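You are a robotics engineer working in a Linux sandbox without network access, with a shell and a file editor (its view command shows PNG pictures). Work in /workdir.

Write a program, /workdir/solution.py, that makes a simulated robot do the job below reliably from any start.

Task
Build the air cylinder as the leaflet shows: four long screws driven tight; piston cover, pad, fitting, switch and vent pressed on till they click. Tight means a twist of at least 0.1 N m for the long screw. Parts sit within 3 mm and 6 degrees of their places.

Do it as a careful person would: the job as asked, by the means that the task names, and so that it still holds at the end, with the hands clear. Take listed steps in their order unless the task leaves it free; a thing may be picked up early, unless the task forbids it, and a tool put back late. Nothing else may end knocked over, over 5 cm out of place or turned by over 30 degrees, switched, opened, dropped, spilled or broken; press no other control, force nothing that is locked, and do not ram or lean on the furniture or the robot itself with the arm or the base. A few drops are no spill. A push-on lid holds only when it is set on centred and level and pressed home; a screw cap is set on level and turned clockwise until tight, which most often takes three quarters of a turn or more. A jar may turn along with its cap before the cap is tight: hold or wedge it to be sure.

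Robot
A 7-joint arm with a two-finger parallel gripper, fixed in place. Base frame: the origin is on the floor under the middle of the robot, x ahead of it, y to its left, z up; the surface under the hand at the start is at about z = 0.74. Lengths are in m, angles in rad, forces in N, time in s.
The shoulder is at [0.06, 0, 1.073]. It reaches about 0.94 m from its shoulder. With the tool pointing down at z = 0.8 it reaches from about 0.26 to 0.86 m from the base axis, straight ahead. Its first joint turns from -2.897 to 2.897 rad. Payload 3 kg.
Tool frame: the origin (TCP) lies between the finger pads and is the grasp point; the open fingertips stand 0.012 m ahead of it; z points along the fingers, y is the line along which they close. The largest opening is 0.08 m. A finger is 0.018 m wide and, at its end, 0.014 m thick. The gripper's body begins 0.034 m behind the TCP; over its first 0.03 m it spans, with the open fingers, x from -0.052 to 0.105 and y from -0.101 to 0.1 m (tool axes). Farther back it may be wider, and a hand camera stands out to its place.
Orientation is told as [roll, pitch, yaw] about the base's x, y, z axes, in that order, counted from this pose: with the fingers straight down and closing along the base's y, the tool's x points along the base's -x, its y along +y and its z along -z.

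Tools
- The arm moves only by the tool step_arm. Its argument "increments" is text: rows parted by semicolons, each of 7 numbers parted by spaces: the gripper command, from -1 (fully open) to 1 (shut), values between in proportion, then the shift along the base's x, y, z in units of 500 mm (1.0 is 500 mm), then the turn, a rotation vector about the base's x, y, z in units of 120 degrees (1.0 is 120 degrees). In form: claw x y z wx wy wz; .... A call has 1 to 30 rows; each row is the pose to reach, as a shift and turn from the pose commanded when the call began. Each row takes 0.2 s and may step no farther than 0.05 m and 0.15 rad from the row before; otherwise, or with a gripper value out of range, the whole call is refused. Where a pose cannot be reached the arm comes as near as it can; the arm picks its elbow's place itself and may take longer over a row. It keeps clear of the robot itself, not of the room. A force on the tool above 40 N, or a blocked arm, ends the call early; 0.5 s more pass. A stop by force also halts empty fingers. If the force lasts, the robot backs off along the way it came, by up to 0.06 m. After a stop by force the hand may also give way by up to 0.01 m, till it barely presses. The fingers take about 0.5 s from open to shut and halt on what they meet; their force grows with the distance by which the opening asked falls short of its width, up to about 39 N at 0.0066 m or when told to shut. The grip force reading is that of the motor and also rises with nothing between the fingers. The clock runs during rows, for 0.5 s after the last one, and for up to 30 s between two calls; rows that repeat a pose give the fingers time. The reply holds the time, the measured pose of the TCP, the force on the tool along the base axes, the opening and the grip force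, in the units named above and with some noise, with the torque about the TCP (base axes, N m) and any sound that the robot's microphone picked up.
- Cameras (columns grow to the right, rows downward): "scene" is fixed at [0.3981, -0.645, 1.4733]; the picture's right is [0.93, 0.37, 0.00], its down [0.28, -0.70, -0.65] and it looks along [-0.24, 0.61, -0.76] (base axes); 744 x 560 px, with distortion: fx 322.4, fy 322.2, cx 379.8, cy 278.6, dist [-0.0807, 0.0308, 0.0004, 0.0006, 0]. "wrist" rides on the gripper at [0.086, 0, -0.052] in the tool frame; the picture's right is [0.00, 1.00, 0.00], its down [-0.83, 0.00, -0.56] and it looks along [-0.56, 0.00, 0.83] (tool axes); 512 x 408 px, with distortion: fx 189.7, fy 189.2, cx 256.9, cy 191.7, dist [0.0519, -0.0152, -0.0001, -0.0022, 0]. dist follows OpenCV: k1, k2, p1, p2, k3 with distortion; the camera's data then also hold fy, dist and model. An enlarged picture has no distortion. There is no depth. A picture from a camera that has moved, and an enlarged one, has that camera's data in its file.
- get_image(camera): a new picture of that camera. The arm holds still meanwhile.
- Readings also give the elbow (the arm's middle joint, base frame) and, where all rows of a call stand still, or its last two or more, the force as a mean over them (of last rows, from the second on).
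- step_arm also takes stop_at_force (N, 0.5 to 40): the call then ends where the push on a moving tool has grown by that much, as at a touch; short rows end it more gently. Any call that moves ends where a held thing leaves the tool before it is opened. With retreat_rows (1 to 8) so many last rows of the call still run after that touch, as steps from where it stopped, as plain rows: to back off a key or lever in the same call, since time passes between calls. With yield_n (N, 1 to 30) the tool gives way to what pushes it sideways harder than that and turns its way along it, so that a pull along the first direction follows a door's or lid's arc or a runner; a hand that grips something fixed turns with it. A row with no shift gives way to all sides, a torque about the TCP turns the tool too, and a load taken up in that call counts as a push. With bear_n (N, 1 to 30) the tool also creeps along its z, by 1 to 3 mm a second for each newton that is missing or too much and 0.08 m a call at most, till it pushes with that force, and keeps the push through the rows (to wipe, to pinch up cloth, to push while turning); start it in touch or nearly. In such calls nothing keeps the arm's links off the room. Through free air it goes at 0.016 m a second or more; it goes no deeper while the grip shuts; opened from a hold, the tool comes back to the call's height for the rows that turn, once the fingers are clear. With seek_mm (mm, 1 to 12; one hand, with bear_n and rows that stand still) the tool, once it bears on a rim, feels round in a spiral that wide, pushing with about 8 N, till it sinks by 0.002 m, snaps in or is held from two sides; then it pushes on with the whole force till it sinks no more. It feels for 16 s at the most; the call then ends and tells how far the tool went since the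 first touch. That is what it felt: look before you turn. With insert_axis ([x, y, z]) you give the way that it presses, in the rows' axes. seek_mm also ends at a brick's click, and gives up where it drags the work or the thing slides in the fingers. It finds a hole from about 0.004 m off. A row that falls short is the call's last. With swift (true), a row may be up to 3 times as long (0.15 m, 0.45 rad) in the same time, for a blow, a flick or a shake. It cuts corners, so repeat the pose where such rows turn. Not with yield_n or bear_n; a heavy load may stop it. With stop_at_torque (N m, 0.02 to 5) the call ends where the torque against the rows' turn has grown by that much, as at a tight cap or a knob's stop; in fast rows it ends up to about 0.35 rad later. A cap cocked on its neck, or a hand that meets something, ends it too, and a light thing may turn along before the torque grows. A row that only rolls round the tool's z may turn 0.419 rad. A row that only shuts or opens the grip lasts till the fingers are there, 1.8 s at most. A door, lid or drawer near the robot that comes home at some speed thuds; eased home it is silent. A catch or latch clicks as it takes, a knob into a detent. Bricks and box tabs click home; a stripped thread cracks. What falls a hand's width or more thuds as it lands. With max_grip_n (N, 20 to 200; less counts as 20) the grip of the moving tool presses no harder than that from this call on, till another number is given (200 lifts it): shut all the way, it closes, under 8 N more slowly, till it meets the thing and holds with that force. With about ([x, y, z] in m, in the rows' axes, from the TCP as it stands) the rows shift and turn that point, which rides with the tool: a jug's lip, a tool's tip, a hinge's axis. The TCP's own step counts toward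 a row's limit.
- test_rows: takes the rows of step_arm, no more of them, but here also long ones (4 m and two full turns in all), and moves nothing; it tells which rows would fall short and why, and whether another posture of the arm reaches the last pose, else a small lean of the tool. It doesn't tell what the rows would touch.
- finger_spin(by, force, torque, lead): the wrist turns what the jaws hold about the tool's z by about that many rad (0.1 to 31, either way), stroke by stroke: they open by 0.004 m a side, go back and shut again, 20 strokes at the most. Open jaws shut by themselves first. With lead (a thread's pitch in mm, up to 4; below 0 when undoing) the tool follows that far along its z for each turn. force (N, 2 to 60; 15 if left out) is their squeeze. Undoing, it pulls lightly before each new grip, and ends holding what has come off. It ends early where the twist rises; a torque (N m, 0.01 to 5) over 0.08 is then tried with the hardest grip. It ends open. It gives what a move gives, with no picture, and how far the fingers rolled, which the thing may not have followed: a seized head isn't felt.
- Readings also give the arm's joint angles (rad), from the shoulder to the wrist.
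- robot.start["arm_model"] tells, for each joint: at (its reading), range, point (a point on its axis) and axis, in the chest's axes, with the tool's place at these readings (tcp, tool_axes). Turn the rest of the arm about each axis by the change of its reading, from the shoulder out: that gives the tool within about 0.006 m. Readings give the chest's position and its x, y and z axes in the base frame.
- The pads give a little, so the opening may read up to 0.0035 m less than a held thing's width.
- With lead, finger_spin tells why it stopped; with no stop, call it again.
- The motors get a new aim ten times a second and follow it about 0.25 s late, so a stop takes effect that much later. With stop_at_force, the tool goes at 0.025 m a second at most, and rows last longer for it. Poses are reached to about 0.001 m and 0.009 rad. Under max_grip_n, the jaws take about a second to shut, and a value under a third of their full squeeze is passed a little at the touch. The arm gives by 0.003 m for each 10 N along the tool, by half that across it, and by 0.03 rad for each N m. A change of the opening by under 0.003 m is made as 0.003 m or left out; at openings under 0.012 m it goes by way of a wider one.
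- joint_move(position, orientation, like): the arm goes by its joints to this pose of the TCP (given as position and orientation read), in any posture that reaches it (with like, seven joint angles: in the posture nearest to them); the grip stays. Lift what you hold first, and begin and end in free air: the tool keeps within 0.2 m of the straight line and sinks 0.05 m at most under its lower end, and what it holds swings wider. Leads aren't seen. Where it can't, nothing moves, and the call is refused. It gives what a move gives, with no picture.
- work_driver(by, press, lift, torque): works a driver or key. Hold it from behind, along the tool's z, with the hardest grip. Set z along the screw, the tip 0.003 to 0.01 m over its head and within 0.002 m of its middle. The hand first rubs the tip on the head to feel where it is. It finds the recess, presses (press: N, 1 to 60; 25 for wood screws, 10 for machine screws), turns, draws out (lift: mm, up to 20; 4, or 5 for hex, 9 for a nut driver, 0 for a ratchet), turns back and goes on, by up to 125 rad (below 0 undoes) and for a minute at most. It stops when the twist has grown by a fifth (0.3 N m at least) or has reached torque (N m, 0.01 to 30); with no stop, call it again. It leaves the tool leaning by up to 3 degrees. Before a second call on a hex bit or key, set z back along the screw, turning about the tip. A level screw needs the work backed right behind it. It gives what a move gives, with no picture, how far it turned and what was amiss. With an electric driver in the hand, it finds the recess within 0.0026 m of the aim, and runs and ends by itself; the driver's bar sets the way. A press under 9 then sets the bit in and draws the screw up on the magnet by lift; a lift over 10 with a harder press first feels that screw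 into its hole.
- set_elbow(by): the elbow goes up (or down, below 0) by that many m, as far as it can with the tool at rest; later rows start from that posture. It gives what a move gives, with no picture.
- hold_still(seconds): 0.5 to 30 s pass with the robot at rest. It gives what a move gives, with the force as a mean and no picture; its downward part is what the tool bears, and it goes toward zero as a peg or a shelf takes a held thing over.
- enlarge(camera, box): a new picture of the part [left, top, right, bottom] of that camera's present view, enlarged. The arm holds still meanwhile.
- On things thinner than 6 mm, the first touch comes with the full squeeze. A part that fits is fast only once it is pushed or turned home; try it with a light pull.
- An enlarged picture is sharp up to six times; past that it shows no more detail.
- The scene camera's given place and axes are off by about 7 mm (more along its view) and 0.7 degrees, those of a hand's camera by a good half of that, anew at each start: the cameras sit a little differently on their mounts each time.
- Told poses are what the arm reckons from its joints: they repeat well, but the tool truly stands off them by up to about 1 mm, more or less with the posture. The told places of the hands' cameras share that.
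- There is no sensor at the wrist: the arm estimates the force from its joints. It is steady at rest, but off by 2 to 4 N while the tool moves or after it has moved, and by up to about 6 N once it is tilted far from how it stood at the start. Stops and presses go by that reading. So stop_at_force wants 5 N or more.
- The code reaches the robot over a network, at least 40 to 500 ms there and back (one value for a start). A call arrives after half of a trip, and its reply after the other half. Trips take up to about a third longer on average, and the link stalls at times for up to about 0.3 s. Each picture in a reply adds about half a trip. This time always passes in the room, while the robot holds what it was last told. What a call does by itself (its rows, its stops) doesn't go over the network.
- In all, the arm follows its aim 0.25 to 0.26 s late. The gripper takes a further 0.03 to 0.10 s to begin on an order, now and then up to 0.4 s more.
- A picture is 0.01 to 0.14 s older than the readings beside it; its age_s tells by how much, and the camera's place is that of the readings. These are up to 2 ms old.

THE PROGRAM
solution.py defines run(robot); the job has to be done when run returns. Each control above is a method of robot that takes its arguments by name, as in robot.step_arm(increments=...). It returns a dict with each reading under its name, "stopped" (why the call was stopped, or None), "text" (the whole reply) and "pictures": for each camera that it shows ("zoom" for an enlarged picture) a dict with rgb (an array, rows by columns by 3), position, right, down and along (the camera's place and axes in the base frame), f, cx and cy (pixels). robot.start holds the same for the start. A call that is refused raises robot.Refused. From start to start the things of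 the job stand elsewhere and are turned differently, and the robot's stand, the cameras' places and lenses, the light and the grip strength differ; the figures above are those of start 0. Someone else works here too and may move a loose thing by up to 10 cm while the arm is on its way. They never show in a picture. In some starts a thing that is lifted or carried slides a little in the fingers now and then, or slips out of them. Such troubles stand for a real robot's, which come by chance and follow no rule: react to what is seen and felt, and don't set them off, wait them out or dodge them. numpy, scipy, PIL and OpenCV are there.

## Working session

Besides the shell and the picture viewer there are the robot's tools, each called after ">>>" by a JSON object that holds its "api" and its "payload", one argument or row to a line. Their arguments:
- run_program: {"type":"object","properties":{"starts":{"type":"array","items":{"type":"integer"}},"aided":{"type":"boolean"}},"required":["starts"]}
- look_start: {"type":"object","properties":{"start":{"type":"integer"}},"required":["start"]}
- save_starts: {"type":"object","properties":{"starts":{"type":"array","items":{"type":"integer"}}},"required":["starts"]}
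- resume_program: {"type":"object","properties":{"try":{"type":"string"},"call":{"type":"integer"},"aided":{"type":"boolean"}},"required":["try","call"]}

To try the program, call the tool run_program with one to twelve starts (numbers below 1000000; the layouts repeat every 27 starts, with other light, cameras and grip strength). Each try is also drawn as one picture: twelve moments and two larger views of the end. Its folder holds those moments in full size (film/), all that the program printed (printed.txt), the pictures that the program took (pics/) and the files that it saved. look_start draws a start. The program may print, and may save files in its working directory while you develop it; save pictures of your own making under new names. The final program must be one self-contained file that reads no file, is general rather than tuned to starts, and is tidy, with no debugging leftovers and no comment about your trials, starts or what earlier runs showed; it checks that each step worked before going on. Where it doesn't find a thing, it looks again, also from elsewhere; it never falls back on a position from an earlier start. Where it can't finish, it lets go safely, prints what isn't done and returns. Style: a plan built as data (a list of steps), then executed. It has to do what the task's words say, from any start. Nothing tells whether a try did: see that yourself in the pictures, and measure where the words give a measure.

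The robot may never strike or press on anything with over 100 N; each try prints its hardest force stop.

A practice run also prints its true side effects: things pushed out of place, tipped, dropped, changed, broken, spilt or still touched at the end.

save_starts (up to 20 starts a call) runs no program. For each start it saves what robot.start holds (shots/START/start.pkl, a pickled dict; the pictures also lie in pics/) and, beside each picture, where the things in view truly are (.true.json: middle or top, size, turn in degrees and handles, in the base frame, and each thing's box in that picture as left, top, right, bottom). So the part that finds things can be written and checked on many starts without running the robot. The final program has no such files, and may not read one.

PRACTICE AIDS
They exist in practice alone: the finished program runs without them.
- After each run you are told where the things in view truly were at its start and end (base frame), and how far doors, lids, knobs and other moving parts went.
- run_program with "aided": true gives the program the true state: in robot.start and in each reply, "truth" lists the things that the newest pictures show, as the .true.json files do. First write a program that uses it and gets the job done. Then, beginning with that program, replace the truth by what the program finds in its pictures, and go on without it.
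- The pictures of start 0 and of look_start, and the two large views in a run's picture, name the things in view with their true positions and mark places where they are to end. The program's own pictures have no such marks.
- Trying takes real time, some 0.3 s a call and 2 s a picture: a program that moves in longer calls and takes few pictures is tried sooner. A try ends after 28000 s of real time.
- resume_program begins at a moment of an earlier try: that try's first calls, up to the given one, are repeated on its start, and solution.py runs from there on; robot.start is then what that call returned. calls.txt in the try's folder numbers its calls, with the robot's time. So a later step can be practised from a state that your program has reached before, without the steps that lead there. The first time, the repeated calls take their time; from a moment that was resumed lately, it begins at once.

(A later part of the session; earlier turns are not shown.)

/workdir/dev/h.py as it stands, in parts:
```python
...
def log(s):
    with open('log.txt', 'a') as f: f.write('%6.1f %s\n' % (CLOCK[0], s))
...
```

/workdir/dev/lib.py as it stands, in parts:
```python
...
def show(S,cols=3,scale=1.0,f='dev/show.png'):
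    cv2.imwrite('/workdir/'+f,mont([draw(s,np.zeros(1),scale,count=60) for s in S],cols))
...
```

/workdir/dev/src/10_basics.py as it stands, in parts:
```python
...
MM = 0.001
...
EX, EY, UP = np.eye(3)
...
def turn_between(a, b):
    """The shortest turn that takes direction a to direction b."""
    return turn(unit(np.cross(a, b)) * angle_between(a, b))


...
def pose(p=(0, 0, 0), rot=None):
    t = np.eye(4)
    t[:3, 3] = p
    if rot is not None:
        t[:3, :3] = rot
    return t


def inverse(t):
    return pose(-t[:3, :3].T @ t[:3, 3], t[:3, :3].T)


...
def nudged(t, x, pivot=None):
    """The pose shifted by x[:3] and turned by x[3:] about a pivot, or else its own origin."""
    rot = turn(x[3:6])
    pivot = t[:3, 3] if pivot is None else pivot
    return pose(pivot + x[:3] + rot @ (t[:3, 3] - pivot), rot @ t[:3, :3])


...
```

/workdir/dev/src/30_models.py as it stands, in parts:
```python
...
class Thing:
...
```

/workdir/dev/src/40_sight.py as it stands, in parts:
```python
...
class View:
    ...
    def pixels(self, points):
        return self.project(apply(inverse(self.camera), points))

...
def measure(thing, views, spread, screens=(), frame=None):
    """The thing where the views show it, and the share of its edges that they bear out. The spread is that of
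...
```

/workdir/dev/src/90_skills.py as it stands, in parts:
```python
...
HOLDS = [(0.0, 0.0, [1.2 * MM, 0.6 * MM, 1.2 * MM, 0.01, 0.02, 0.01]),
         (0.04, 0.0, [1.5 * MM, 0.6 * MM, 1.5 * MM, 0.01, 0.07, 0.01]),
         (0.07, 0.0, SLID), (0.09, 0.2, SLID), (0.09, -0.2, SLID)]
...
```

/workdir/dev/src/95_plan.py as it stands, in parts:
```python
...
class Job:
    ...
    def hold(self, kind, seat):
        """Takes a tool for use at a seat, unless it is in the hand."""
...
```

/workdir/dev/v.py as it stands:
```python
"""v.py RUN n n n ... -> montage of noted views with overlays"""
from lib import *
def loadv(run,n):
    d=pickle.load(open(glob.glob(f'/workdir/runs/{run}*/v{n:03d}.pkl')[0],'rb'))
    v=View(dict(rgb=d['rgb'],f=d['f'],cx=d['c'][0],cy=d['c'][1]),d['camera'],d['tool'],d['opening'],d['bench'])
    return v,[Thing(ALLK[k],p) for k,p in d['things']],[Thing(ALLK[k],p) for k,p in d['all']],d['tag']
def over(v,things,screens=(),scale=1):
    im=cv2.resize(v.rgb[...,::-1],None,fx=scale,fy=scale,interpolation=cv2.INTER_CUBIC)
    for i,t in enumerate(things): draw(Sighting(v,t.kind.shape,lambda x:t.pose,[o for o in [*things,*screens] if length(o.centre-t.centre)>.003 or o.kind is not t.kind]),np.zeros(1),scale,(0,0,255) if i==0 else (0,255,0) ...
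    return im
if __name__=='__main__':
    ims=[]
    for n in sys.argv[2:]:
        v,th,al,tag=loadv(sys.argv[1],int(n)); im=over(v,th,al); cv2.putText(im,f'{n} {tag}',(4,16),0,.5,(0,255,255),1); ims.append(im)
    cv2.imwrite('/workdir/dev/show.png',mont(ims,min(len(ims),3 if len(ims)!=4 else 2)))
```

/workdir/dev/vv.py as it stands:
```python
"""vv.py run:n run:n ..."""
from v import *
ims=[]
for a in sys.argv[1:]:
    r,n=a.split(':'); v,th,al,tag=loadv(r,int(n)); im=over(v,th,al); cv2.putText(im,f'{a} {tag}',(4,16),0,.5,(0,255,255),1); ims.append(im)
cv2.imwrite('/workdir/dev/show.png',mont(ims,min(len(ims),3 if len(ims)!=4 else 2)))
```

```bash
cd /workdir; export OMP_NUM_THREADS=1 OPENBLAS_NUM_THREADS=1; python3 dev/vv.py 033_start139:62 033_start139:63 033_start139:64 033_start156:60 033_start156:61 033_start156:62
```

```text
(no output)
```

View /workdir/dev/show.png

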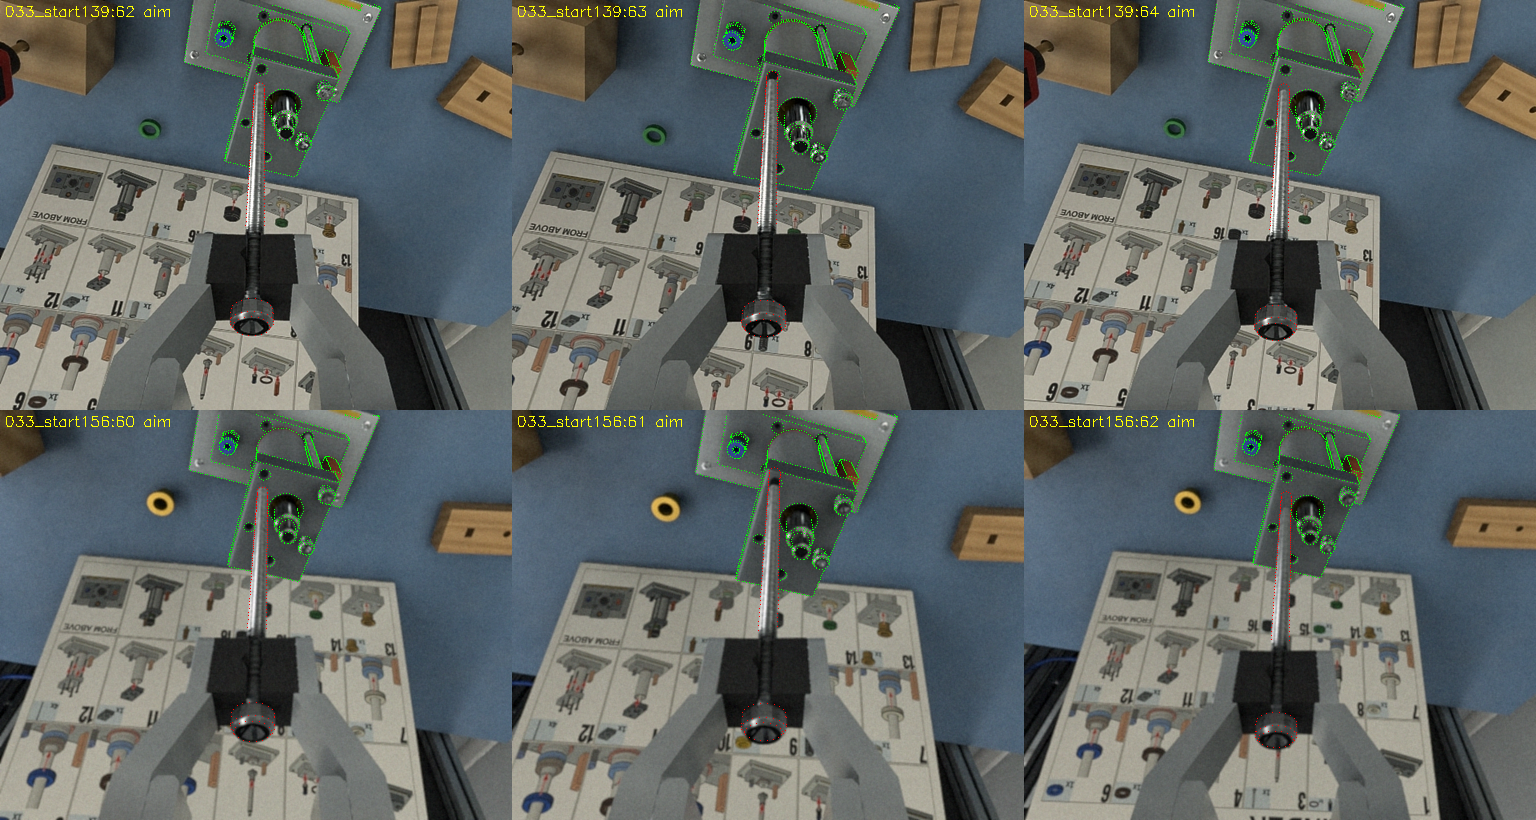

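```bash
cd /workdir; export OMP_NUM_THREADS=1 OPENBLAS_NUM_THREADS=1; cat > dev/s1.py <<'E'
from v import *
ims=[]
for r,n in [('033_start139',62),('033_start139',63),('033_start154',56),('033_start154',57),('033_start156',60),('033_start156',61)]:
    v,th,al,tag=loadv(r,n); S=5
    im=over(v,th[:1],(),S); raw=cv2.resize(v.rgb[...,::-1],None,fx=S,fy=S,interpolation=cv2.INTER_CUBIC)
    c=(v.pixels(th[0].pose[:3,3])*S).astype(int)
    ims.append(np.hstack([x[max(0,c[1]-120):max(0,c[1]-120)+900,c[0]-64:c[0]+64] for x in (raw,im)]))
    print(v.f)
cv2.imwrite('dev/show.png',np.hstack(ims))
E
python3 dev/s1.py
```

```text
336.8
344.1
321.0
328.8
337.0
342.6
```

View /workdir/dev/show.png

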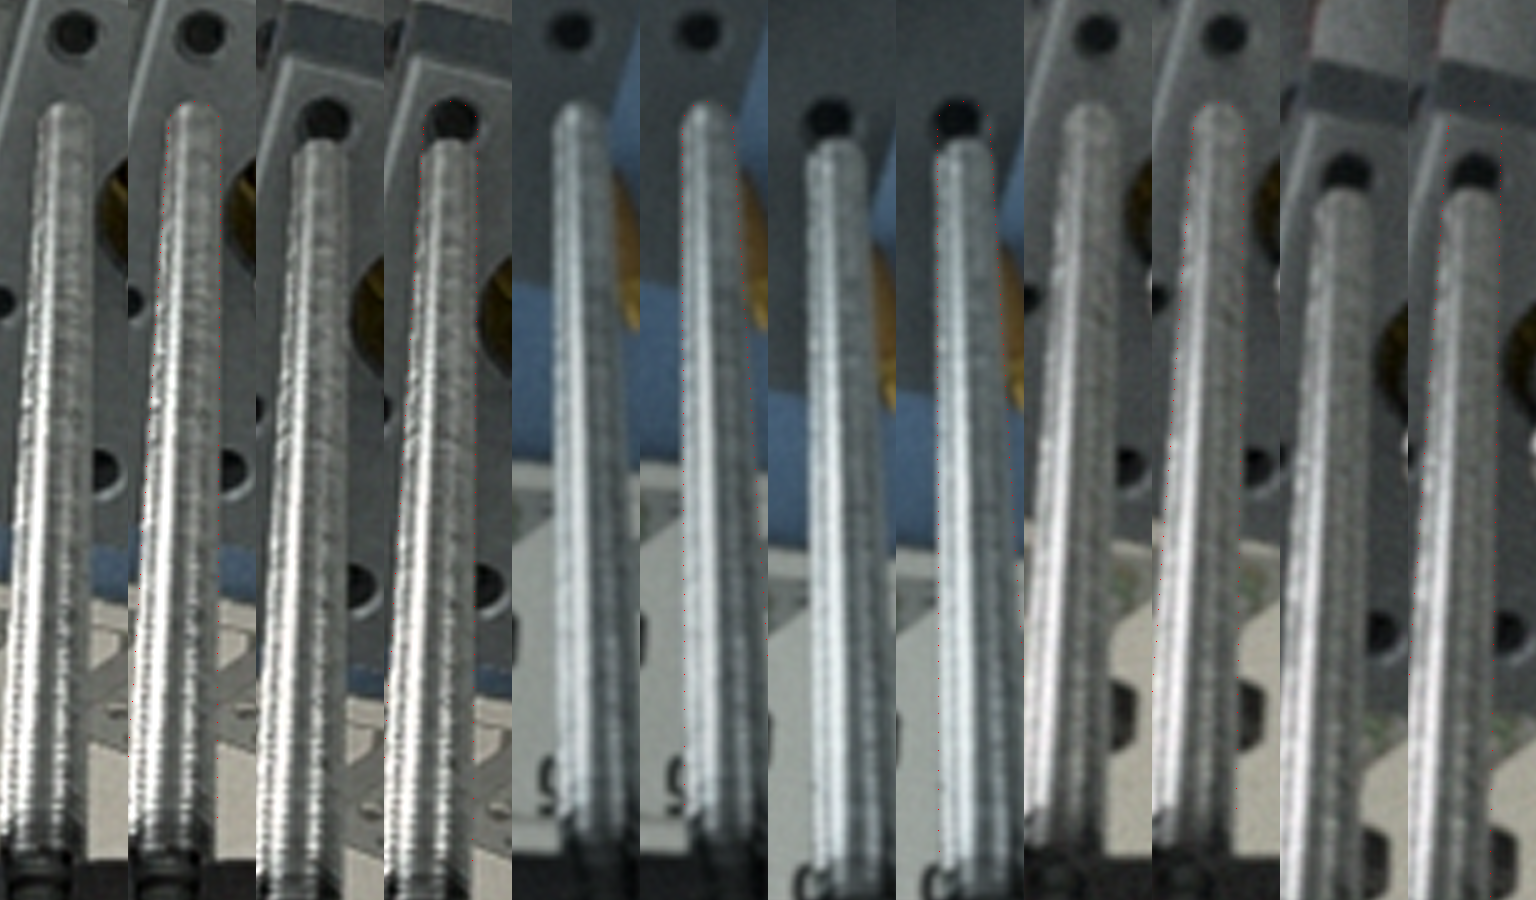

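```bash
cd /workdir; export OMP_NUM_THREADS=1 OPENBLAS_NUM_THREADS=1; cat > dev/s2.py <<'E'
from v import *
import re
from multiprocessing import Pool
def cases(name):
    for f in sorted(glob.glob('runs/03[2-9]_*/log.txt')):
        run=f.split('/')[1]; k=9
        for l in open(f):
            if ' grip ' in l: k=0; g=l; first=None
            m=re.search(r' aim rank=(\d).*moved=\[(.*?)\] turned=(\S+).*#(\d+)',l)
            if m and k<2 and name in g:
                k+=1; first=first or (int(m.group(4)),np.array(m.group(2).split(),float)*MM)
                yield run,int(m.group(4)),first
def hold_of(run,first):
    v,th,al,tag=loadv(run,first[0]); t=th[0]; k=t.kind
    rot=turn_between(t.pose[:3,2],UP*np.sign(t.pose[2,2]))@t.pose[:3,:3]
    c=t.centre-v.tool[:3,:3]@first[1]; return inverse(v.tool)@pose(c-rot@k.shape.centre,rot)
def work(c):
    run,n,first=c; v,th,al,tag=loadv(run,n); k=th[0].kind; hold=hold_of(run,first)
    between=v.tool@pose(UP*3*MM); out='%s:%d '%(run[4:],n)
    for doubt,tip,spread in HOLDS:
        start=Thing(k,nudged(v.tool@hold,np.r_[0,0,0,tip*between[:3,1]],between[:3,3]))
        held,s=measure(start,[v],[*spread,0.001],th[1:],between)
        d=(inverse(v.tool)@held.pose)[:3,3]-hold[:3,3]
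        out+='| %.2f %5.1f %4.1f '%(s,d[0]/MM,d[2]/MM)
    return out
if __name__=='__main__':
    cv2.setNumThreads(1)
    with Pool(2) as p:
        for o in p.imap(work,list(cases(sys.argv[1]))[-int(sys.argv[2]):]): print(o,flush=True)
E
python3 dev/s2.py "long screw" 50
```

```text
start145:52 | 0.60  -0.6 -0.0 | 0.57   2.2  0.2 | 0.59   2.4  0.5 | 0.57   5.3  0.9 | 0.57  -1.6  0.1 
start145:53 | 0.61  -0.7  0.0 | 0.58  -1.0  0.1 | 0.61  -1.3  0.7 | 0.61   1.5  1.1 | 0.60  -1.0 -0.6 
start145:56 | 0.56  -0.5 -0.2 | 0.56  -0.8 -0.2 | 0.58  -1.0  0.1 | 0.59   7.6  0.0 | 0.58  -0.9 -0.7 
start145:57 | 0.58  -0.4 -0.2 | 0.58  -0.6 -0.2 | 0.60  -0.8  0.2 | 0.63   4.5  0.2 | 0.59  -0.7 -0.8 
start145:60 | 0.66  -0.4 -0.2 | 0.67  -0.6 -0.3 | 0.66  -0.7 -0.0 | 0.63   8.0  0.5 | 0.52  -8.0 -0.6 
start145:61 | 0.69  -0.3 -0.2 | 0.69  -0.4 -0.3 | 0.69  -0.6  0.2 | 0.67   8.5  0.4 | 0.72  -0.3 -1.6 
start145:64 | 0.58  -0.2 -0.1 | 0.61  -0.4  0.1 | 0.59  -0.6  0.8 | 0.57   3.7  0.9 | 0.59 -19.9 -2.0 
start145:65 | 0.59   0.2 -0.2 | 0.59  -3.8 -0.0 | 0.62  -6.8  0.5 | 0.60   0.0  1.2 | 0.59 -29.8 -3.4 
start147:53 | 0.37  -0.5 -0.2 | 0.37  -1.1 -0.2 | 0.34  -3.6  0.6 | 0.38  -1.3  1.1 | 0.43 -26.8 -2.6 
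start147:54 | 0.44  -0.6 -0.1 | 0.45  -0.8 -0.2 | 0.43  -1.1  0.4 | 0.46  -1.0  1.4 | 0.40 -21.8 -2.8 
start147:57 | 0.56  -0.4  0.4 | 0.57  -0.5 -0.1 | 0.59  -1.0  0.9 | 0.53   7.4  1.0 | 0.57 -20.8 -1.8 
start147:58 | 0.58  -0.1  0.2 | 0.61  -0.4  0.4 | 0.62  -0.5  0.7 | 0.60   3.7  1.1 | 0.59 -22.2 -1.8 
start147:61 | 0.55   0.4  0.3 | 0.56  -0.8  0.2 | 0.57  -0.6 -0.3 | 0.56  12.1  0.1 | 0.57  -0.8 -0.6 
start147:62 | 0.54  -0.1  0.4 | 0.54  -0.3  0.4 | 0.54  -0.3  0.4 | 0.60   9.4  0.5 | 0.54  -0.4 -0.2 
start147:65 | 0.48  -0.1  0.1 | 0.49  -2.0  0.0 | 0.52  -2.4  0.6 | 0.44   5.7  0.7 | 0.46 -18.9 -2.9 
start147:66 | 0.45  -0.4  0.0 | 0.48  -5.2 -0.6 | 0.47  -5.9  0.5 | 0.45   2.3  1.0 | 0.43 -20.4 -3.1 
start150:50 | 0.54  -0.1 -0.5 | 0.54   0.0 -0.5 | 0.53  -0.0 -0.5 | 0.52   7.2 -0.5 | 0.53   0.1 -1.6 
start150:51 | 0.54   0.2 -0.5 | 0.55   0.5 -0.5 | 0.54   0.4 -0.5 | 0.50   9.7 -0.5 | 0.54   0.5 -1.5 
start150:54 | 0.61  -0.4  0.0 | 0.61  -0.6  0.0 | 0.62  -0.7  0.2 | 0.59   6.3  0.5 | 0.62  -0.7 -0.4 
start150:55 | 0.63  -0.2 -0.0 | 0.63  -0.2 -0.0 | 0.63  -0.4  0.3 | 0.60   0.3  0.6 | 0.62  -0.5 -0.2 
start150:58 | 0.58  -0.2  0.7 | 0.58  -0.4  0.7 | 0.60  -0.6  1.0 | 0.57   4.2  0.3 | 0.57  -0.8  0.8 
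start150:59 | 0.57   0.1  0.6 | 0.57  -0.0  0.7 | 0.57  -0.0  0.8 | 0.55  10.1 -0.8 | 0.56  -0.3  0.6 
start150:62 | 0.51  -0.5 -0.3 | 0.51  -0.6 -0.3 | 0.57 -12.7  3.7 | 0.55  -0.5  0.6 | 0.55 -23.3  6.2 
start150:63 | 0.54  -0.3 -0.6 | 0.55  -0.4 -0.6 | 0.58  -0.6 -0.6 | 0.52   0.4  0.3 | 0.54 -23.6  6.4 
start151:55 | 0.55  -0.7 -0.2 | 0.58  -1.3 -0.3 | 0.62  -1.7  0.5 | 0.59  -1.7  0.9 | 0.57  -7.9 -0.3 
start151:56 | 0.60  -1.1 -0.1 | 0.61  -1.5 -0.2 | 0.60  -1.8  0.6 | 0.59   3.6  0.6 | 0.61  -1.7 -0.7 
start151:59 | 0.68  -0.7 -0.2 | 0.69  -1.1 -0.2 | 0.70  -1.4  0.2 | 0.58   6.3  0.8 | 0.69  -1.5 -0.2 
start151:60 | 0.70  -0.8 -0.2 | 0.72   0.4 -0.2 | 0.73   0.3 -0.0 | 0.67  -0.6  0.4 | 0.71  -1.2 -0.5 
start151:63 | 0.67   0.1 -0.6 | 0.67   0.3 -0.6 | 0.70   0.0 -0.2 | 0.69   5.7 -0.1 | 0.64 -20.1 -2.6 
start151:64 | 0.72   0.0 -0.5 | 0.72   0.1 -0.5 | 0.73   0.2 -0.7 | 0.74   7.2 -0.3 | 0.56  -9.1 -2.6 
start151:67 | 0.56  -0.4  0.2 | 0.56  -0.8  0.1 | 0.55  -1.1  0.5 | 0.53  -0.7  1.1 | 0.65 -32.9 -4.0 
start151:68 | 0.58  -0.4  0.2 | 0.59  -0.6  0.2 | 0.58  -0.6  0.3 | 0.56  -0.7  0.9 | 0.64 -11.1 -0.8 
start154:52 | 0.52  -0.1  0.2 | 0.50   0.6  0.3 | 0.50  -1.5  1.0 | 0.50   3.8  1.4 | 0.44 -32.4 -3.5 
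start154:53 | 0.50   0.2  0.2 | 0.50   0.2  0.2 | 0.52  -0.1  1.2 | 0.50   3.4  1.6 | 0.51  -0.5  0.4 
start154:56 | 0.56  -0.2  0.8 | 0.56  -0.4  0.8 | 0.56  -0.4  1.0 | 0.54   1.1  1.5 | 0.56  -9.8 -0.3 
start154:57 | 0.52   0.4  0.4 | 0.58   4.6  0.7 | 0.54   0.2  1.1 | 0.59  11.6  0.9 | 0.55   0.2  0.5 
start154:69 | 0.53  -0.2 -0.3 | 0.52  -1.0 -0.4 | 0.56  -1.5  0.3 | 0.58  10.4  0.1 | 0.56  -1.4 -0.4 
start154:70 | 0.55  -0.5 -0.1 | 0.55  -0.9 -0.1 | 0.57  -1.2  0.4 | 0.62  10.5  0.1 | 0.56  -1.2 -0.1 
start154:73 | 0.49  -0.1  0.1 | 0.49  -0.2  0.1 | 0.51  -0.4  0.7 | 0.59  11.1  0.4 | 0.50  -0.1 -0.6 
start154:74 | 0.57   0.1  0.1 | 0.57   0.6  0.2 | 0.60   1.3  0.6 | 0.57  12.2  0.4 | 0.58  -0.6  0.1 
start154:88 | 0.50   0.7  0.8 | 0.51   0.8  0.9 | 0.55   0.7  1.6 | 0.57  10.4  0.3 | 0.53   0.6  1.1 
start154:89 | 0.56   0.9  0.8 | 0.59   4.5  0.7 | 0.60   1.0  1.4 | 0.61   9.1  0.5 | 0.51 -20.0  1.2 
start156:52 | 0.51   0.1  0.1 | 0.50  -0.5  0.1 | 0.48   0.2 -0.0 | 0.48   7.7  0.6 | 0.44  -7.6 -1.1 
start156:53 | 0.53   0.1  0.1 | 0.53   0.3  0.1 | 0.53   0.2  0.3 | 0.51   8.4  0.4 | 0.44 -10.7 -1.6 
start156:56 | 0.56   0.0  0.4 | 0.56  -0.0  0.4 | 0.62  -0.6  1.4 | 0.60   0.8  1.8 | 0.34 -44.0 -6.5 
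start156:57 | 0.58   0.5  0.3 | 0.58   0.6  0.4 | 0.61   0.3  1.1 | 0.61   4.4  1.5 | 0.60   0.2  0.1 
start156:60 | 0.50   0.3  0.4 | 0.51   0.3  0.4 | 0.51   0.2  0.4 | 0.56  14.9  1.3 | 0.44 -10.9 -2.9 
start156:61 | 0.48   0.5  0.3 | 0.49   0.7  0.4 | 0.50   0.9  0.1 | 0.60  11.4  1.0 | 0.45  -2.8 -1.3 
start156:74 | 0.52  -0.2 -0.0 | 0.52  -0.5 -0.0 | 0.53  -0.6  0.1 | 0.54   8.4 -0.1 | 0.47  -3.6 -1.3 
start156:75 | 0.56  -0.2 -0.1 | 0.56  -0.3 -0.2 | 0.56  -0.2 -0.3 | 0.63  11.4 -0.6 | 0.55  -0.5 -0.7 
```

```bash
cd /workdir; for d in runs/03[0-3]_*; do awk -v d=${d#runs/} '/ plan /{p=$0; sub(/.*tilt=/,"",p)} / grip /{g=$3" "$4} /aim rank=[12]/{print d, g, p, $4,$5,$6,$7,$8,$NF} /left the tool/{print d,g,"LEFT"}' $d/log.txt; done | sed 's/short=[-0-9.]*//' | cut -c1-140
```

```text
030_start30 gasket  [-10.00 -10.00] support=[0.41 0.47 0.47] moved=[-0.69 -0.20 #5
030_start30 fitting  [-25.78 64.99] support=[0.37 0.45 0.55] moved=[-1.89 -0.21 #9
030_start30 fitting  [-23.18 64.99] support=[0.38 0.49 0.52] moved=[-0.16 0.16 #23
030_start30 fitting  [-23.18 64.99] support=[0.41 0.46 0.51] moved=[2.01 -0.19 #24
030_start30 fitting  [-23.18 64.99] support=[0.50 0.59 0.60] moved=[0.45 -0.00 #25
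030_start30 fitting  [-23.18 64.99] support=[0.57 0.63 0.66] moved=[-0.93 -0.20 #34
030_start30 fitting  [-25.14 64.99] support=[0.36 0.41 0.52] moved=[-1.83 -0.28 #36
030_start30 switch  [-0.00 0.01] support=[0.47 0.54 0.59] moved=[-1.02 -0.34 #45
030_start30 front cap [-32.63 -30.00] support=[0.52 0.63 0.51] moved=[2.24 -0.27 #80
030_start30 long screw [-15.00 -15.00] support=[0.55 0.61 0.59] moved=[-1.73 -0.10 #97
030_start30 pad  [-10.00 -10.00] support=[0.38 0.43 0.43] moved=[-2.83 0.54 #122
030_start54 gasket  [-0.00 0.00] support=[0.38 0.43 0.45] moved=[-0.20 -0.27 #5
031_start30 fitting  [-25.78 64.99] support=[0.43 0.51 0.56] moved=[-1.51 -0.27 #2
032_start125 gasket  [15.00 15.00] support=[0.42 0.51 0.51] moved=[-1.01 -0.43 #3
032_start125 switch  [-10.00 -10.00] support=[0.53 0.51 0.63] moved=[-1.99 -0.30 #12
032_start125 spring  LEFT
032_start125 spring  LEFT
032_start125 front cap [15.61 15.00] support=[0.36 0.45 0.51] moved=[-1.41 -0.74 #51
032_start125 pad  [0.00 -0.00] support=[0.50 0.58 0.61] moved=[-2.82 -0.37 #90
032_start125 pad  [0.00 -0.00] support=[0.41 0.48 0.40] moved=[0.66 -0.02 #91
032_start31 fitting  [-20.61 69.99] support=[0.43 0.43 0.59] moved=[6.10 -0.05 #9
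032_start59 gasket  [-0.00 -0.01] support=[0.36 0.36 0.47] moved=[-0.79 -0.36 #7
032_start59 fitting  [-10.95 80.00] support=[0.39 0.44 0.42] moved=[0.11 -0.41 #10
032_start59 front cap [15.00 14.99] support=[0.51 0.55 0.58] moved=[-0.99 -0.50 #51
032_start59 pad  [-15.00 -15.01] support=[0.59 0.65 0.67] moved=[-2.75 -0.43 #91
032_start59 vent  [37.26 -54.99] support=[0.43 0.53 0.55] moved=[0.52 -0.30 #95
032_start63 gasket  [-0.00 -0.01] support=[0.40 0.47 0.42] moved=[-0.67 0.34 #3
032_start63 gasket  [-0.00 -0.01] support=[0.41 0.50 0.50] moved=[0.00 0.00 #4
032_start63 front cap [18.31 20.00] support=[0.45 0.44 0.54] moved=[1.30 0.25 #47
032_start63 electric driver [-0.00 -0.01] support=[0.48 0.55 0.55] moved=[2.28 0.23 #72
032_start63 pad  [-25.00 -25.01] support=[0.45 0.55 0.63] moved=[-3.96 0.23 #86
032_start63 vent  [16.86 -74.97] support=[0.44 0.48 0.49] moved=[0.16 0.35 #90
032_start69 gasket  [-0.00 0.01] support=[0.36 0.37 0.51] moved=[-0.41 0.19 #2
032_start69 switch  [-0.00 0.01] support=[0.47 0.49 0.59] moved=[-0.06 -0.22 #10
032_start97 fitting  [-20.89 70.01] support=[0.37 0.35 0.51] moved=[-0.37 0.16 #9
032_start97 fitting  [-20.89 70.01] support=[0.44 0.49 0.54] moved=[-2.02 -0.09 #11
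033_start137 gasket  [0.00 0.00] support=0.39 moved=[-0.60 -0.06 -1.08] turned=0.08 #4
033_start137 electric driver [-0.00 0.00] support=0.44 moved=[2.10 0.21 -1.49] turned=1.56 #74
033_start137 pad  [5.00 5.00] support=0.53 moved=[-3.32 0.02 1.28] turned=0.37 #89
033_start139 long screw [-0.00 -0.00] support=0.72 moved=[2.28 0.02 0.46] turned=2.10 #63
033_start139 long screw [-0.00 -0.00] support=0.67 moved=[0.95 -0.04 -0.38] turned=1.25 #70
033_start139 long screw [-0.00 -0.00] support=0.72 moved=[2.10 0.03 -0.08] turned=2.04 #73
033_start142 gasket  [-0.00 0.00] support=0.39 moved=[-0.70 0.24 0.09] turned=0.55 #3
033_start142 pad  [-0.00 -0.01] support=0.63 moved=[-4.28 0.26 2.11] turned=0.53 #85
033_start142 vent  [7.56 -85.01] support=0.58 moved=[0.51 0.28 0.26] turned=1.59 #90
033_start145 electric driver [-0.00 0.00] support=0.68 moved=[2.53 0.53 -2.37] turned=2.76 #76
033_start145 pad  [-15.00 -15.00] support=0.59 moved=[-4.06 0.38 1.79] turned=0.10 #90
033_start147 fitting  [40.92 -49.99] support=0.52 moved=[0.44 -0.21 0.45] turned=2.49 #9
033_start147 pad  [10.00 9.99] support=0.54 moved=[-1.99 -0.07 1.75] turned=2.01 #88
033_start149 gasket  LEFT
033_start149 switch  [-0.00 0.01] support=0.44 moved=[-1.78 -0.31 1.37] turned=2.03 #8
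033_start150 switch  [0.00 -0.01] support=0.53 moved=[-0.33 0.41 -0.95] turned=0.58 #10
033_start150 pad  [-20.00 -20.01] support=0.53 moved=[-3.06 0.18 0.36] turned=0.29 #86
033_start151 fitting  [-15.67 75.00] support=0.63 moved=[-2.16 0.17 1.17] turned=1.07 #9
033_start151 switch  [-0.00 0.01] support=0.53 moved=[-0.99 0.50 0.74] turned=2.48 #14
033_start151 front cap [-30.00 -30.00] support=0.70 moved=[-0.43 0.01 5.38] turned=6.24 #50
033_start151 pad  [-0.00 0.00] support=0.59 moved=[-2.44 0.11 1.33] turned=0.36 #90
033_start153 gasket  [0.00 -0.01] support=0.35 moved=[-0.72 -0.43 -0.73] turned=0.87 #4
033_start153 switch  [15.00 15.01] support=0.44 moved=[-2.00 -0.07 1.55] turned=1.00 #11
033_start153 barrel  LEFT
033_start154 gasket  [10.00 9.99] support=0.41 moved=[-0.42 -0.12 -0.09] turned=0.27 #4
033_start154 switch  [-0.00 -0.00] support=0.50 moved=[-1.32 -0.10 0.95] turned=0.91 #12
033_start154 front cap [15.00 15.00] support=0.49 moved=[-2.40 -0.20 4.35] turned=0.84 #48
033_start154 long screw [-0.00 0.00] support=0.54 moved=[2.24 -0.35 0.77] turned=2.00 #57
033_start154 long screw [-0.00 0.00] support=0.49 moved=[4.91 -0.40 0.73] turned=5.35 #73
033_start156 fitting  [40.16 -49.99] support=0.50 moved=[0.55 0.21 2.03] turned=1.92 #8
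033_start156 switch  LEFT
033_start156 switch  [10.00 9.99] support=0.54 moved=[-2.23 -0.01 1.44] turned=0.94 #13
033_start156 front cap [-28.68 -24.99] support=0.54 moved=[-2.24 -0.06 1.66] turned=1.76 #48
033_start156 long screw [5.00 5.01] support=0.52 moved=[6.16 0.32 0.60] turned=4.58 #61
033_start157 gasket  [-0.00 0.01] support=0.40 moved=[0.48 1.06 -0.29] turned=0.33 #4
033_start157 gasket  [-0.00 0.01] support=0.41 moved=[-0.39 0.06 1.05] turned=0.72 #5
033_start157 fitting  [40.70 -49.99] support=0.53 moved=[1.46 1.41 -0.01] turned=1.53 #8
```

```bash
cd /workdir; grep -v "STATE" runs/033_start149/log.txt | cut -c1-150 | head -90
```

```text
  27.1   found leaflet score=0.69 at=[663.18 556.99 872.75]
  27.1   found switch rack score=0.64 at=[292.41 537.89 751.54]
  27.1   found cap holder score=0.61 at=[567.70 152.33 746.42]
  27.1   found screw rack score=0.60 at=[648.16 45.43 769.50]
  27.1   found driver rack score=0.56 at=[817.22 152.98 775.26]
  27.1   found gasket holder score=0.55 at=[304.41 362.82 748.14]
  27.1   found seal score=0.56 at=[461.07 239.16 744.27]
  27.1   found magnet score=0.51 at=[397.70 206.59 744.42]
  27.1   found bumper score=0.50 at=[405.56 403.58 744.61]
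  27.1   found seal score=0.48 at=[523.20 490.62 743.98]
  27.1   found barrel score=0.45 at=[566.76 433.71 790.16]
  27.1   found wiper score=0.45 at=[662.83 346.65 744.07]
  27.1   found pad score=0.43 at=[792.10 -110.21 751.93]
  27.1   found front cap score=0.43 at=[598.41 232.82 754.89]
  27.1   found vent score=0.42 at=[355.81 238.18 748.38]
  27.1   found bush score=0.42 at=[805.36 -41.41 750.80]
  27.1   found fitting score=0.37 at=[383.26 320.19 748.09]
  27.1   found piston cover score=0.35 at=[213.16 436.75 744.16]
  27.1   found spring score=0.34 at=[469.44 566.98 760.07]
 171.6 found: fixture, leaflet, leaflet, switch rack, switch, cap holder, screw rack, long screw, long screw, long screw, long screw, driver rack, ele
 171.6 rehearsed gasket cost=[0.98 0.77]
 171.6 rehearsed fitting cost=[2.60 5.06]
 171.6 rehearsed switch cost=[0.31 0.08]
 171.6 rehearsed rod cost=NONE
 171.6 rehearsed seal cost=[0.23 3.33]
 171.6 rehearsed magnet cost=[0.23 3.10]
 171.6 rehearsed seal cost=[1.65 2.82]
 171.6 rehearsed piston cover cost=[0.04 2.61]
 171.6 rehearsed spring cost=[0.01 2.12]
 171.6 rehearsed bumper cost=[0.55 1.49]
 171.6 rehearsed barrel cost=[0.01 1.40]
 171.6 rehearsed front cap cost=[1.33 0.68]
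 171.6 rehearsed long screw cost=[0.07 1.19]
 171.6 rehearsed long screw cost=[0.07 1.22]
 171.6 rehearsed long screw cost=[0.07 1.23]
 171.6 rehearsed long screw cost=[0.00 1.18]
 171.6 rehearsed bush cost=[0.09 0.86]
 171.6 rehearsed wiper cost=[0.77 0.79]
 171.6 rehearsed pad cost=[0.06 0.26]
 171.6 rehearsed vent cost=[1.32 0.99]
 171.6 rehearsed gasket cost=[0.98 0.77]
 171.6 plan gasket cost=[0.98 0.77] fall=5.00 tilt=[-0.00 0.00]
 194.3   confirm gasket score=0.53 shift=[0.46 -0.19 -0.08]
 194.3   confirm bumper score=0.39 shift=[0.16 -0.23 -0.00]
 194.3   nearby fitting here=0.26 there=0.26 shift=[0.46 -0.31 -0.17]
 194.3   confirm fitting score=0.26 shift=[0.36 -0.32 0.01]
 194.3   confirm piston cover score=0.35 shift=[0.45 0.05 0.00]
 197.5   confirm gasket score=0.46 shift=[0.38 0.23 -0.71] #1
 201.9 grip gasket short=0.06 opening=47.90 width=50.00
 207.9    step_arm: stopped=stopped in row 4: the held thing left the tool; the commande F=[-0.30 0.30 1.80] 
 211.4 locate gasket score=0.72 off=[0.23 0.42 -0.64] lean=0.34 yaw=0.00 shift=[0.18 -0.13 -0.43] #2
 211.4 rehearsed fitting cost=[2.60 5.06]
 211.4 plan fitting cost=[2.60 5.06] fall=5.51 tilt=[-5.39 84.99]
 218.4   confirm switch score=0.47 shift=[0.03 -0.03 -0.00]
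 218.4   confirm seal score=0.51 shift=[0.37 -0.29 0.00]
 218.4   confirm magnet score=0.52 shift=[0.27 -0.13 -0.00]
 218.4   confirm bumper score=0.46 shift=[-0.42 0.16 0.01]
 218.4   confirm vent score=0.38 shift=[0.08 -0.08 -0.00]
 218.4   confirm fitting score=0.32 shift=[0.27 0.21 -0.01]
 218.4   confirm piston cover score=0.30 shift=[-0.40 -0.25 0.01]
 220.8   confirm fitting score=0.32 shift=[0.64 0.68 0.73] #3
 225.8 grip fitting short=-0.78 opening=13.80 width=15.00
 239.5 aim rank=0.00 support=0.57 moved=[0.09 -0.34 -0.56] turned=0.55 shift=[-0.27 0.02 -0.20] #4
 242.1 aim rank=0.00 support=0.57 moved=[-0.24 -0.36 -0.08] turned=0.83 shift=[-0.18 0.33 -0.25] #5
 245.4 lowered short=-0.39 fall=5.51 force=[0.30 0.70 -0.50]
 247.9 locate fitting score=0.50 off=[-0.35 -0.56 1.00] lean=0.03 yaw=0.00 shift=[-0.11 0.23 0.09] #6
 257.7    step_arm: stopped=stopped in row 4: the force on the tool changed by as much a F=[-1.10 -0.60 3.80] 
 257.7 touch fitting height=-0.29 force=[-1.10 -0.60 3.80]
 258.6 pressing z=73.50 force=[-2.00 -1.20 7.70]
 259.4 pressing z=73.40 force=[-4.00 -2.20 14.30]
 260.3 pressing z=73.20 force=[-4.10 -3.50 20.60]
 261.1    step_arm: stopped=None F=[-8.60 -5.30 26.10] heard=snap
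 261.1 pressing z=72.30 force=[-8.60 -5.30 26.10]
 262.6 rehearsed switch cost=[0.31 0.08]
 262.6 plan switch cost=[0.31 0.08] fall=2.30 tilt=[-0.00 0.01]
 265.5   confirm switch score=0.49 shift=[0.42 -0.01 -0.00]
 265.5   confirm bumper score=0.40 shift=[0.75 -0.09 0.01]
 265.5   confirm seal score=0.43 shift=[0.25 -0.53 -0.00]
 265.5   confirm barrel score=0.36 shift=[0.04 0.11 -0.05]
 265.5   confirm wiper score=0.35 shift=[0.08 -0.14 0.00]
 265.5   confirm spring score=0.36 shift=[0.02 1.10 0.01]
 267.6   confirm switch score=0.47 shift=[0.16 0.33 -0.53] #7
 271.9 grip switch short=0.22 opening=11.50 width=12.00
 278.9 aim rank=1.00 support=0.44 moved=[-1.78 -0.31 1.37] turned=2.03 shift=[0.10 0.15 -0.38] #8
 280.6 aim rank=0.00 support=0.59 moved=[-0.08 -0.02 0.08] turned=0.02 shift=[0.26 -0.06 0.04] #9
 283.4 lowered short=0.77 fall=2.30 force=[2.80 2.60 1.50]
 285.9 locate switch score=0.48 off=[0.09 0.44 0.09] lean=0.58 yaw=-0.43 shift=[0.12 0.13 -0.32] #10
 289.2    step_arm: stopped=stopped in row 5: the force on the tool changed by as much a F=[-0.20 -0.50 1.10] heard=snap
 289.2 touch switch height=-0.12 force=[-0.20 -0.50 1.10]
 327.0   found rod score=0.22 at=[811.24 416.17 752.70]
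```

```bash
cd /workdir; grep -v "STATE\|  confirm\|rehearsed\|pressing" runs/033_start153/log.txt | cut -c1-150 | head -100
```

```text
  27.8   found leaflet score=0.68 at=[742.07 567.68 872.35]
  27.8   found switch rack score=0.65 at=[325.44 549.05 750.96]
  27.8   found cap holder score=0.64 at=[604.94 187.80 745.96]
  27.8   found driver rack score=0.61 at=[899.68 239.14 774.85]
  27.8   found screw rack score=0.61 at=[783.93 126.05 768.89]
  27.8   found gasket holder score=0.53 at=[348.88 384.69 748.10]
  27.8   found seal score=0.51 at=[159.58 561.17 743.70]
  27.8   found seal score=0.49 at=[193.41 493.93 743.72]
  27.8   found piston cover score=0.47 at=[283.45 426.01 743.88]
  27.8   found bumper score=0.47 at=[229.65 698.38 743.61]
  27.8   found vent score=0.43 at=[256.84 526.96 747.90]
  27.8   found front cap score=0.42 at=[637.96 380.07 752.83]
  27.8   found wiper score=0.42 at=[744.90 -4.09 743.79]
  27.8   found bush score=0.41 at=[628.57 98.03 750.35]
  27.8   found magnet score=0.40 at=[398.17 316.58 744.18]
  27.8   found barrel score=0.35 at=[446.15 269.32 790.42]
  27.8   found spring score=0.34 at=[129.61 621.45 759.64]
  27.8   found pad score=0.34 at=[886.03 131.55 751.45]
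  63.2   found rod score=0.33 at=[206.81 455.33 818.50]
 101.1   found fitting score=0.29 at=[404.39 654.78 747.52]
 101.1 found: fixture, leaflet, leaflet, switch rack, switch, cap holder, driver rack, electric driver, hand driver, screw rack, long screw, long scre
 101.1 making room for vent 
 101.1 Transfer vent cost=1.85 opening=30.30 tilt=17.68
 143.4 grip vent short=0.23 opening=18.10 width=18.30
 155.2 plan gasket cost=[0.92 0.80] fall=5.00 tilt=[0.00 -0.01]
 172.6 grip gasket short=-0.61 opening=48.50 width=50.00
 178.3 aim rank=0.00 support=0.33 moved=[-0.46 -0.29 -0.55] turned=1.19 shift=[0.31 0.54 -0.27] #3
 180.4 aim rank=1.00 support=0.35 moved=[-0.72 -0.43 -0.73] turned=0.87 shift=[0.38 0.38 -0.35] #4
 183.5 lowered short=-0.47 fall=5.00 force=[0.30 -2.40 -2.10]
 186.3 locate gasket score=0.72 off=[0.08 0.07 -0.84] lean=0.12 yaw=0.00 shift=[0.67 0.47 -0.37] #5
 186.3 plan fitting cost=[2.82 5.10] fall=5.60 tilt=[-6.17 85.00]
 196.2   nearby fitting here=0.27 there=0.28 shift=[0.84 -0.18 0.30]
 199.7   nearby fitting here=0.26 there=0.26 shift=[-0.10 0.53 0.76]
 206.7 grip fitting short=0.10 opening=13.70 width=15.00
 218.4 aim rank=0.00 support=0.54 moved=[0.81 -0.22 0.39] turned=1.01 shift=[0.08 0.32 -0.51] #7
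 221.3 aim rank=0.00 support=0.50 moved=[0.89 -0.22 0.30] turned=0.87 shift=[-0.42 0.47 -0.47] #8
 224.4 lowered short=-0.31 fall=5.60 force=[0.90 -1.00 0.80]
 227.2 locate fitting score=0.52 off=[-0.16 -0.16 0.58] lean=0.27 yaw=0.00 shift=[-0.21 0.24 0.20] #9
 237.6    step_arm: stopped=stopped in row 5: the force on the tool changed by as much a F=[0.10 -0.60 -1.90] 
 237.6 touch fitting height=-0.21 force=[0.10 -0.60 -1.90]
 241.6    step_arm: stopped=None F=[-3.80 -4.00 19.10] heard=snap
 243.2 plan switch cost=[0.24 0.37] fall=5.52 tilt=[15.00 15.01]
 254.7 grip switch short=0.03 opening=15.50 width=16.00
 261.0 aim rank=1.00 support=0.44 moved=[-2.00 -0.07 1.55] turned=1.00 shift=[-0.23 0.12 -0.50] #11
 263.9 aim rank=0.00 support=0.54 moved=[0.26 -0.00 -0.04] turned=0.34 shift=[-0.33 0.38 -0.37] #12
 267.2    step_arm: stopped=stopped in row 3: the force on the tool changed by as much a F=[-1.00 -1.50 -1.30] 
 268.5 lowered short=-0.10 fall=5.52 force=[-1.50 2.80 -2.20]
 271.6 locate switch score=0.54 off=[-0.46 0.65 0.35] lean=0.18 yaw=0.15 shift=[-0.24 0.16 -0.26] #13
 279.7    step_arm: stopped=stopped in row 4: the force on the tool changed by as much a F=[-0.20 -1.50 0.20] 
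 279.7 touch switch height=0.75 force=[-0.20 -1.50 0.20]
 282.7    step_arm: stopped=None F=[-5.10 -4.00 15.30] heard=snap
 284.3 plan rod cost=[0.02 0.01] fall=0.00 tilt=[0.00 -0.01]
 295.0 grip rod short=-0.49 opening=15.90 width=16.00
 302.6 aim rank=0.00 support=0.51 moved=[0.05 -0.02 -0.03] turned=0.06 shift=[-0.05 0.16 -0.26] #15
 304.8 aim rank=0.00 support=0.49 moved=[0.12 0.01 -0.11] turned=0.10 shift=[-0.03 0.50 -0.43] #16
 308.1 lowered short=-0.31 fall=0.00 force=[-0.90 -2.20 -4.10]
 310.8 locate rod score=0.44 off=[0.02 0.23 0.21] lean=0.18 yaw=0.00 shift=[-0.02 0.45 -0.50] #17
 310.8 plan seal cost=[0.04 3.34] fall=111.01 tilt=[-0.00 -0.01]
 322.7 grip seal short=0.34 opening=37.00 width=39.30
 327.9 aim rank=0.00 support=0.59 moved=[-0.74 -0.15 0.70] turned=0.10 shift=[-0.22 0.82 -0.21] #19
 331.2 aim rank=0.00 support=0.60 moved=[-0.69 -0.17 0.63] turned=0.08 shift=[-0.09 0.74 -0.47] #20
 335.0 lowered short=-0.32 fall=111.01 force=[-0.90 -1.20 -1.50]
 337.8 locate seal score=0.24 off=[0.32 1.07 15.11] lean=0.33 yaw=0.00 shift=[0.13 0.38 -0.84] #21
 337.8 TROUBLE the fingers cannot get at the top of the seal 
 337.8 making room for seal 
 337.8 Transfer barrel cost=0.03 opening=62.00 tilt=0.00
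 340.9   nearby seal here=0.07 there=0.15 shift=[51.79 52.46 -48.78]
 365.7 grip barrel short=-0.12 opening=46.60 width=48.00
 372.8    step_arm: stopped=stopped in row 5: the held thing left the tool; the commande F=[-0.60 -2.00 -1.10] 
 372.8 TROUBLE the barrel has gone astray 
 377.9   found barrel score=0.42 at=[410.93 626.31 789.85]
 377.9 plan seal cost=[0.08 3.31] fall=109.95 tilt=[-10.00 -10.00]
 391.1 grip seal short=0.22 opening=37.70 width=39.30
 396.3 aim rank=0.00 support=0.63 moved=[-0.81 -0.07 0.45] turned=0.11 shift=[-0.34 0.60 -0.18] #25
 399.6 aim rank=0.00 support=0.63 moved=[-0.67 -0.10 0.37] turned=0.21 shift=[-0.13 0.59 -0.57] #26
 403.2 lowered short=-0.16 fall=109.95 force=[1.20 -1.70 -1.40]
 406.0 locate seal score=0.48 off=[-0.06 0.23 8.18] lean=0.21 yaw=0.00 shift=[-0.17 0.59 -1.07] #27
 421.6    step_arm: stopped=stopped in row 2: the force on the tool changed by as much a F=[-1.60 -2.40 3.40] 
 421.6 touch seal height=7.84 force=[-1.60 -2.40 3.40]
 423.9 locate seal score=0.36 off=[0.09 -0.12 11.90] lean=0.10 yaw=0.00 shift=[-0.19 0.43 -0.17] #28
 423.9 TROUBLE the seal is stuck above its seat 
 432.7 TROUBLE the hand cannot get at the seal 
 437.4 TROUBLE the hand cannot get at the seal 
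 442.0 TROUBLE the hand cannot get at the seal 
 446.9 TROUBLE the hand cannot get at the seal 
 451.5 TROUBLE the hand cannot get at the seal 
 456.0 TROUBLE the hand cannot get at the seal 
 460.5 TROUBLE the hand cannot get at the seal 
 460.5 Traceback (most recent call last):
  File "solution.py", line 2533, in run
    job.do(step)
    ~~~~~~^^^^^^
  File "solution.py", line 2448, in do
    raise DeadEnd(f"could not {step}")
<run_path>.DeadEnd: could not put the seal in its place
```

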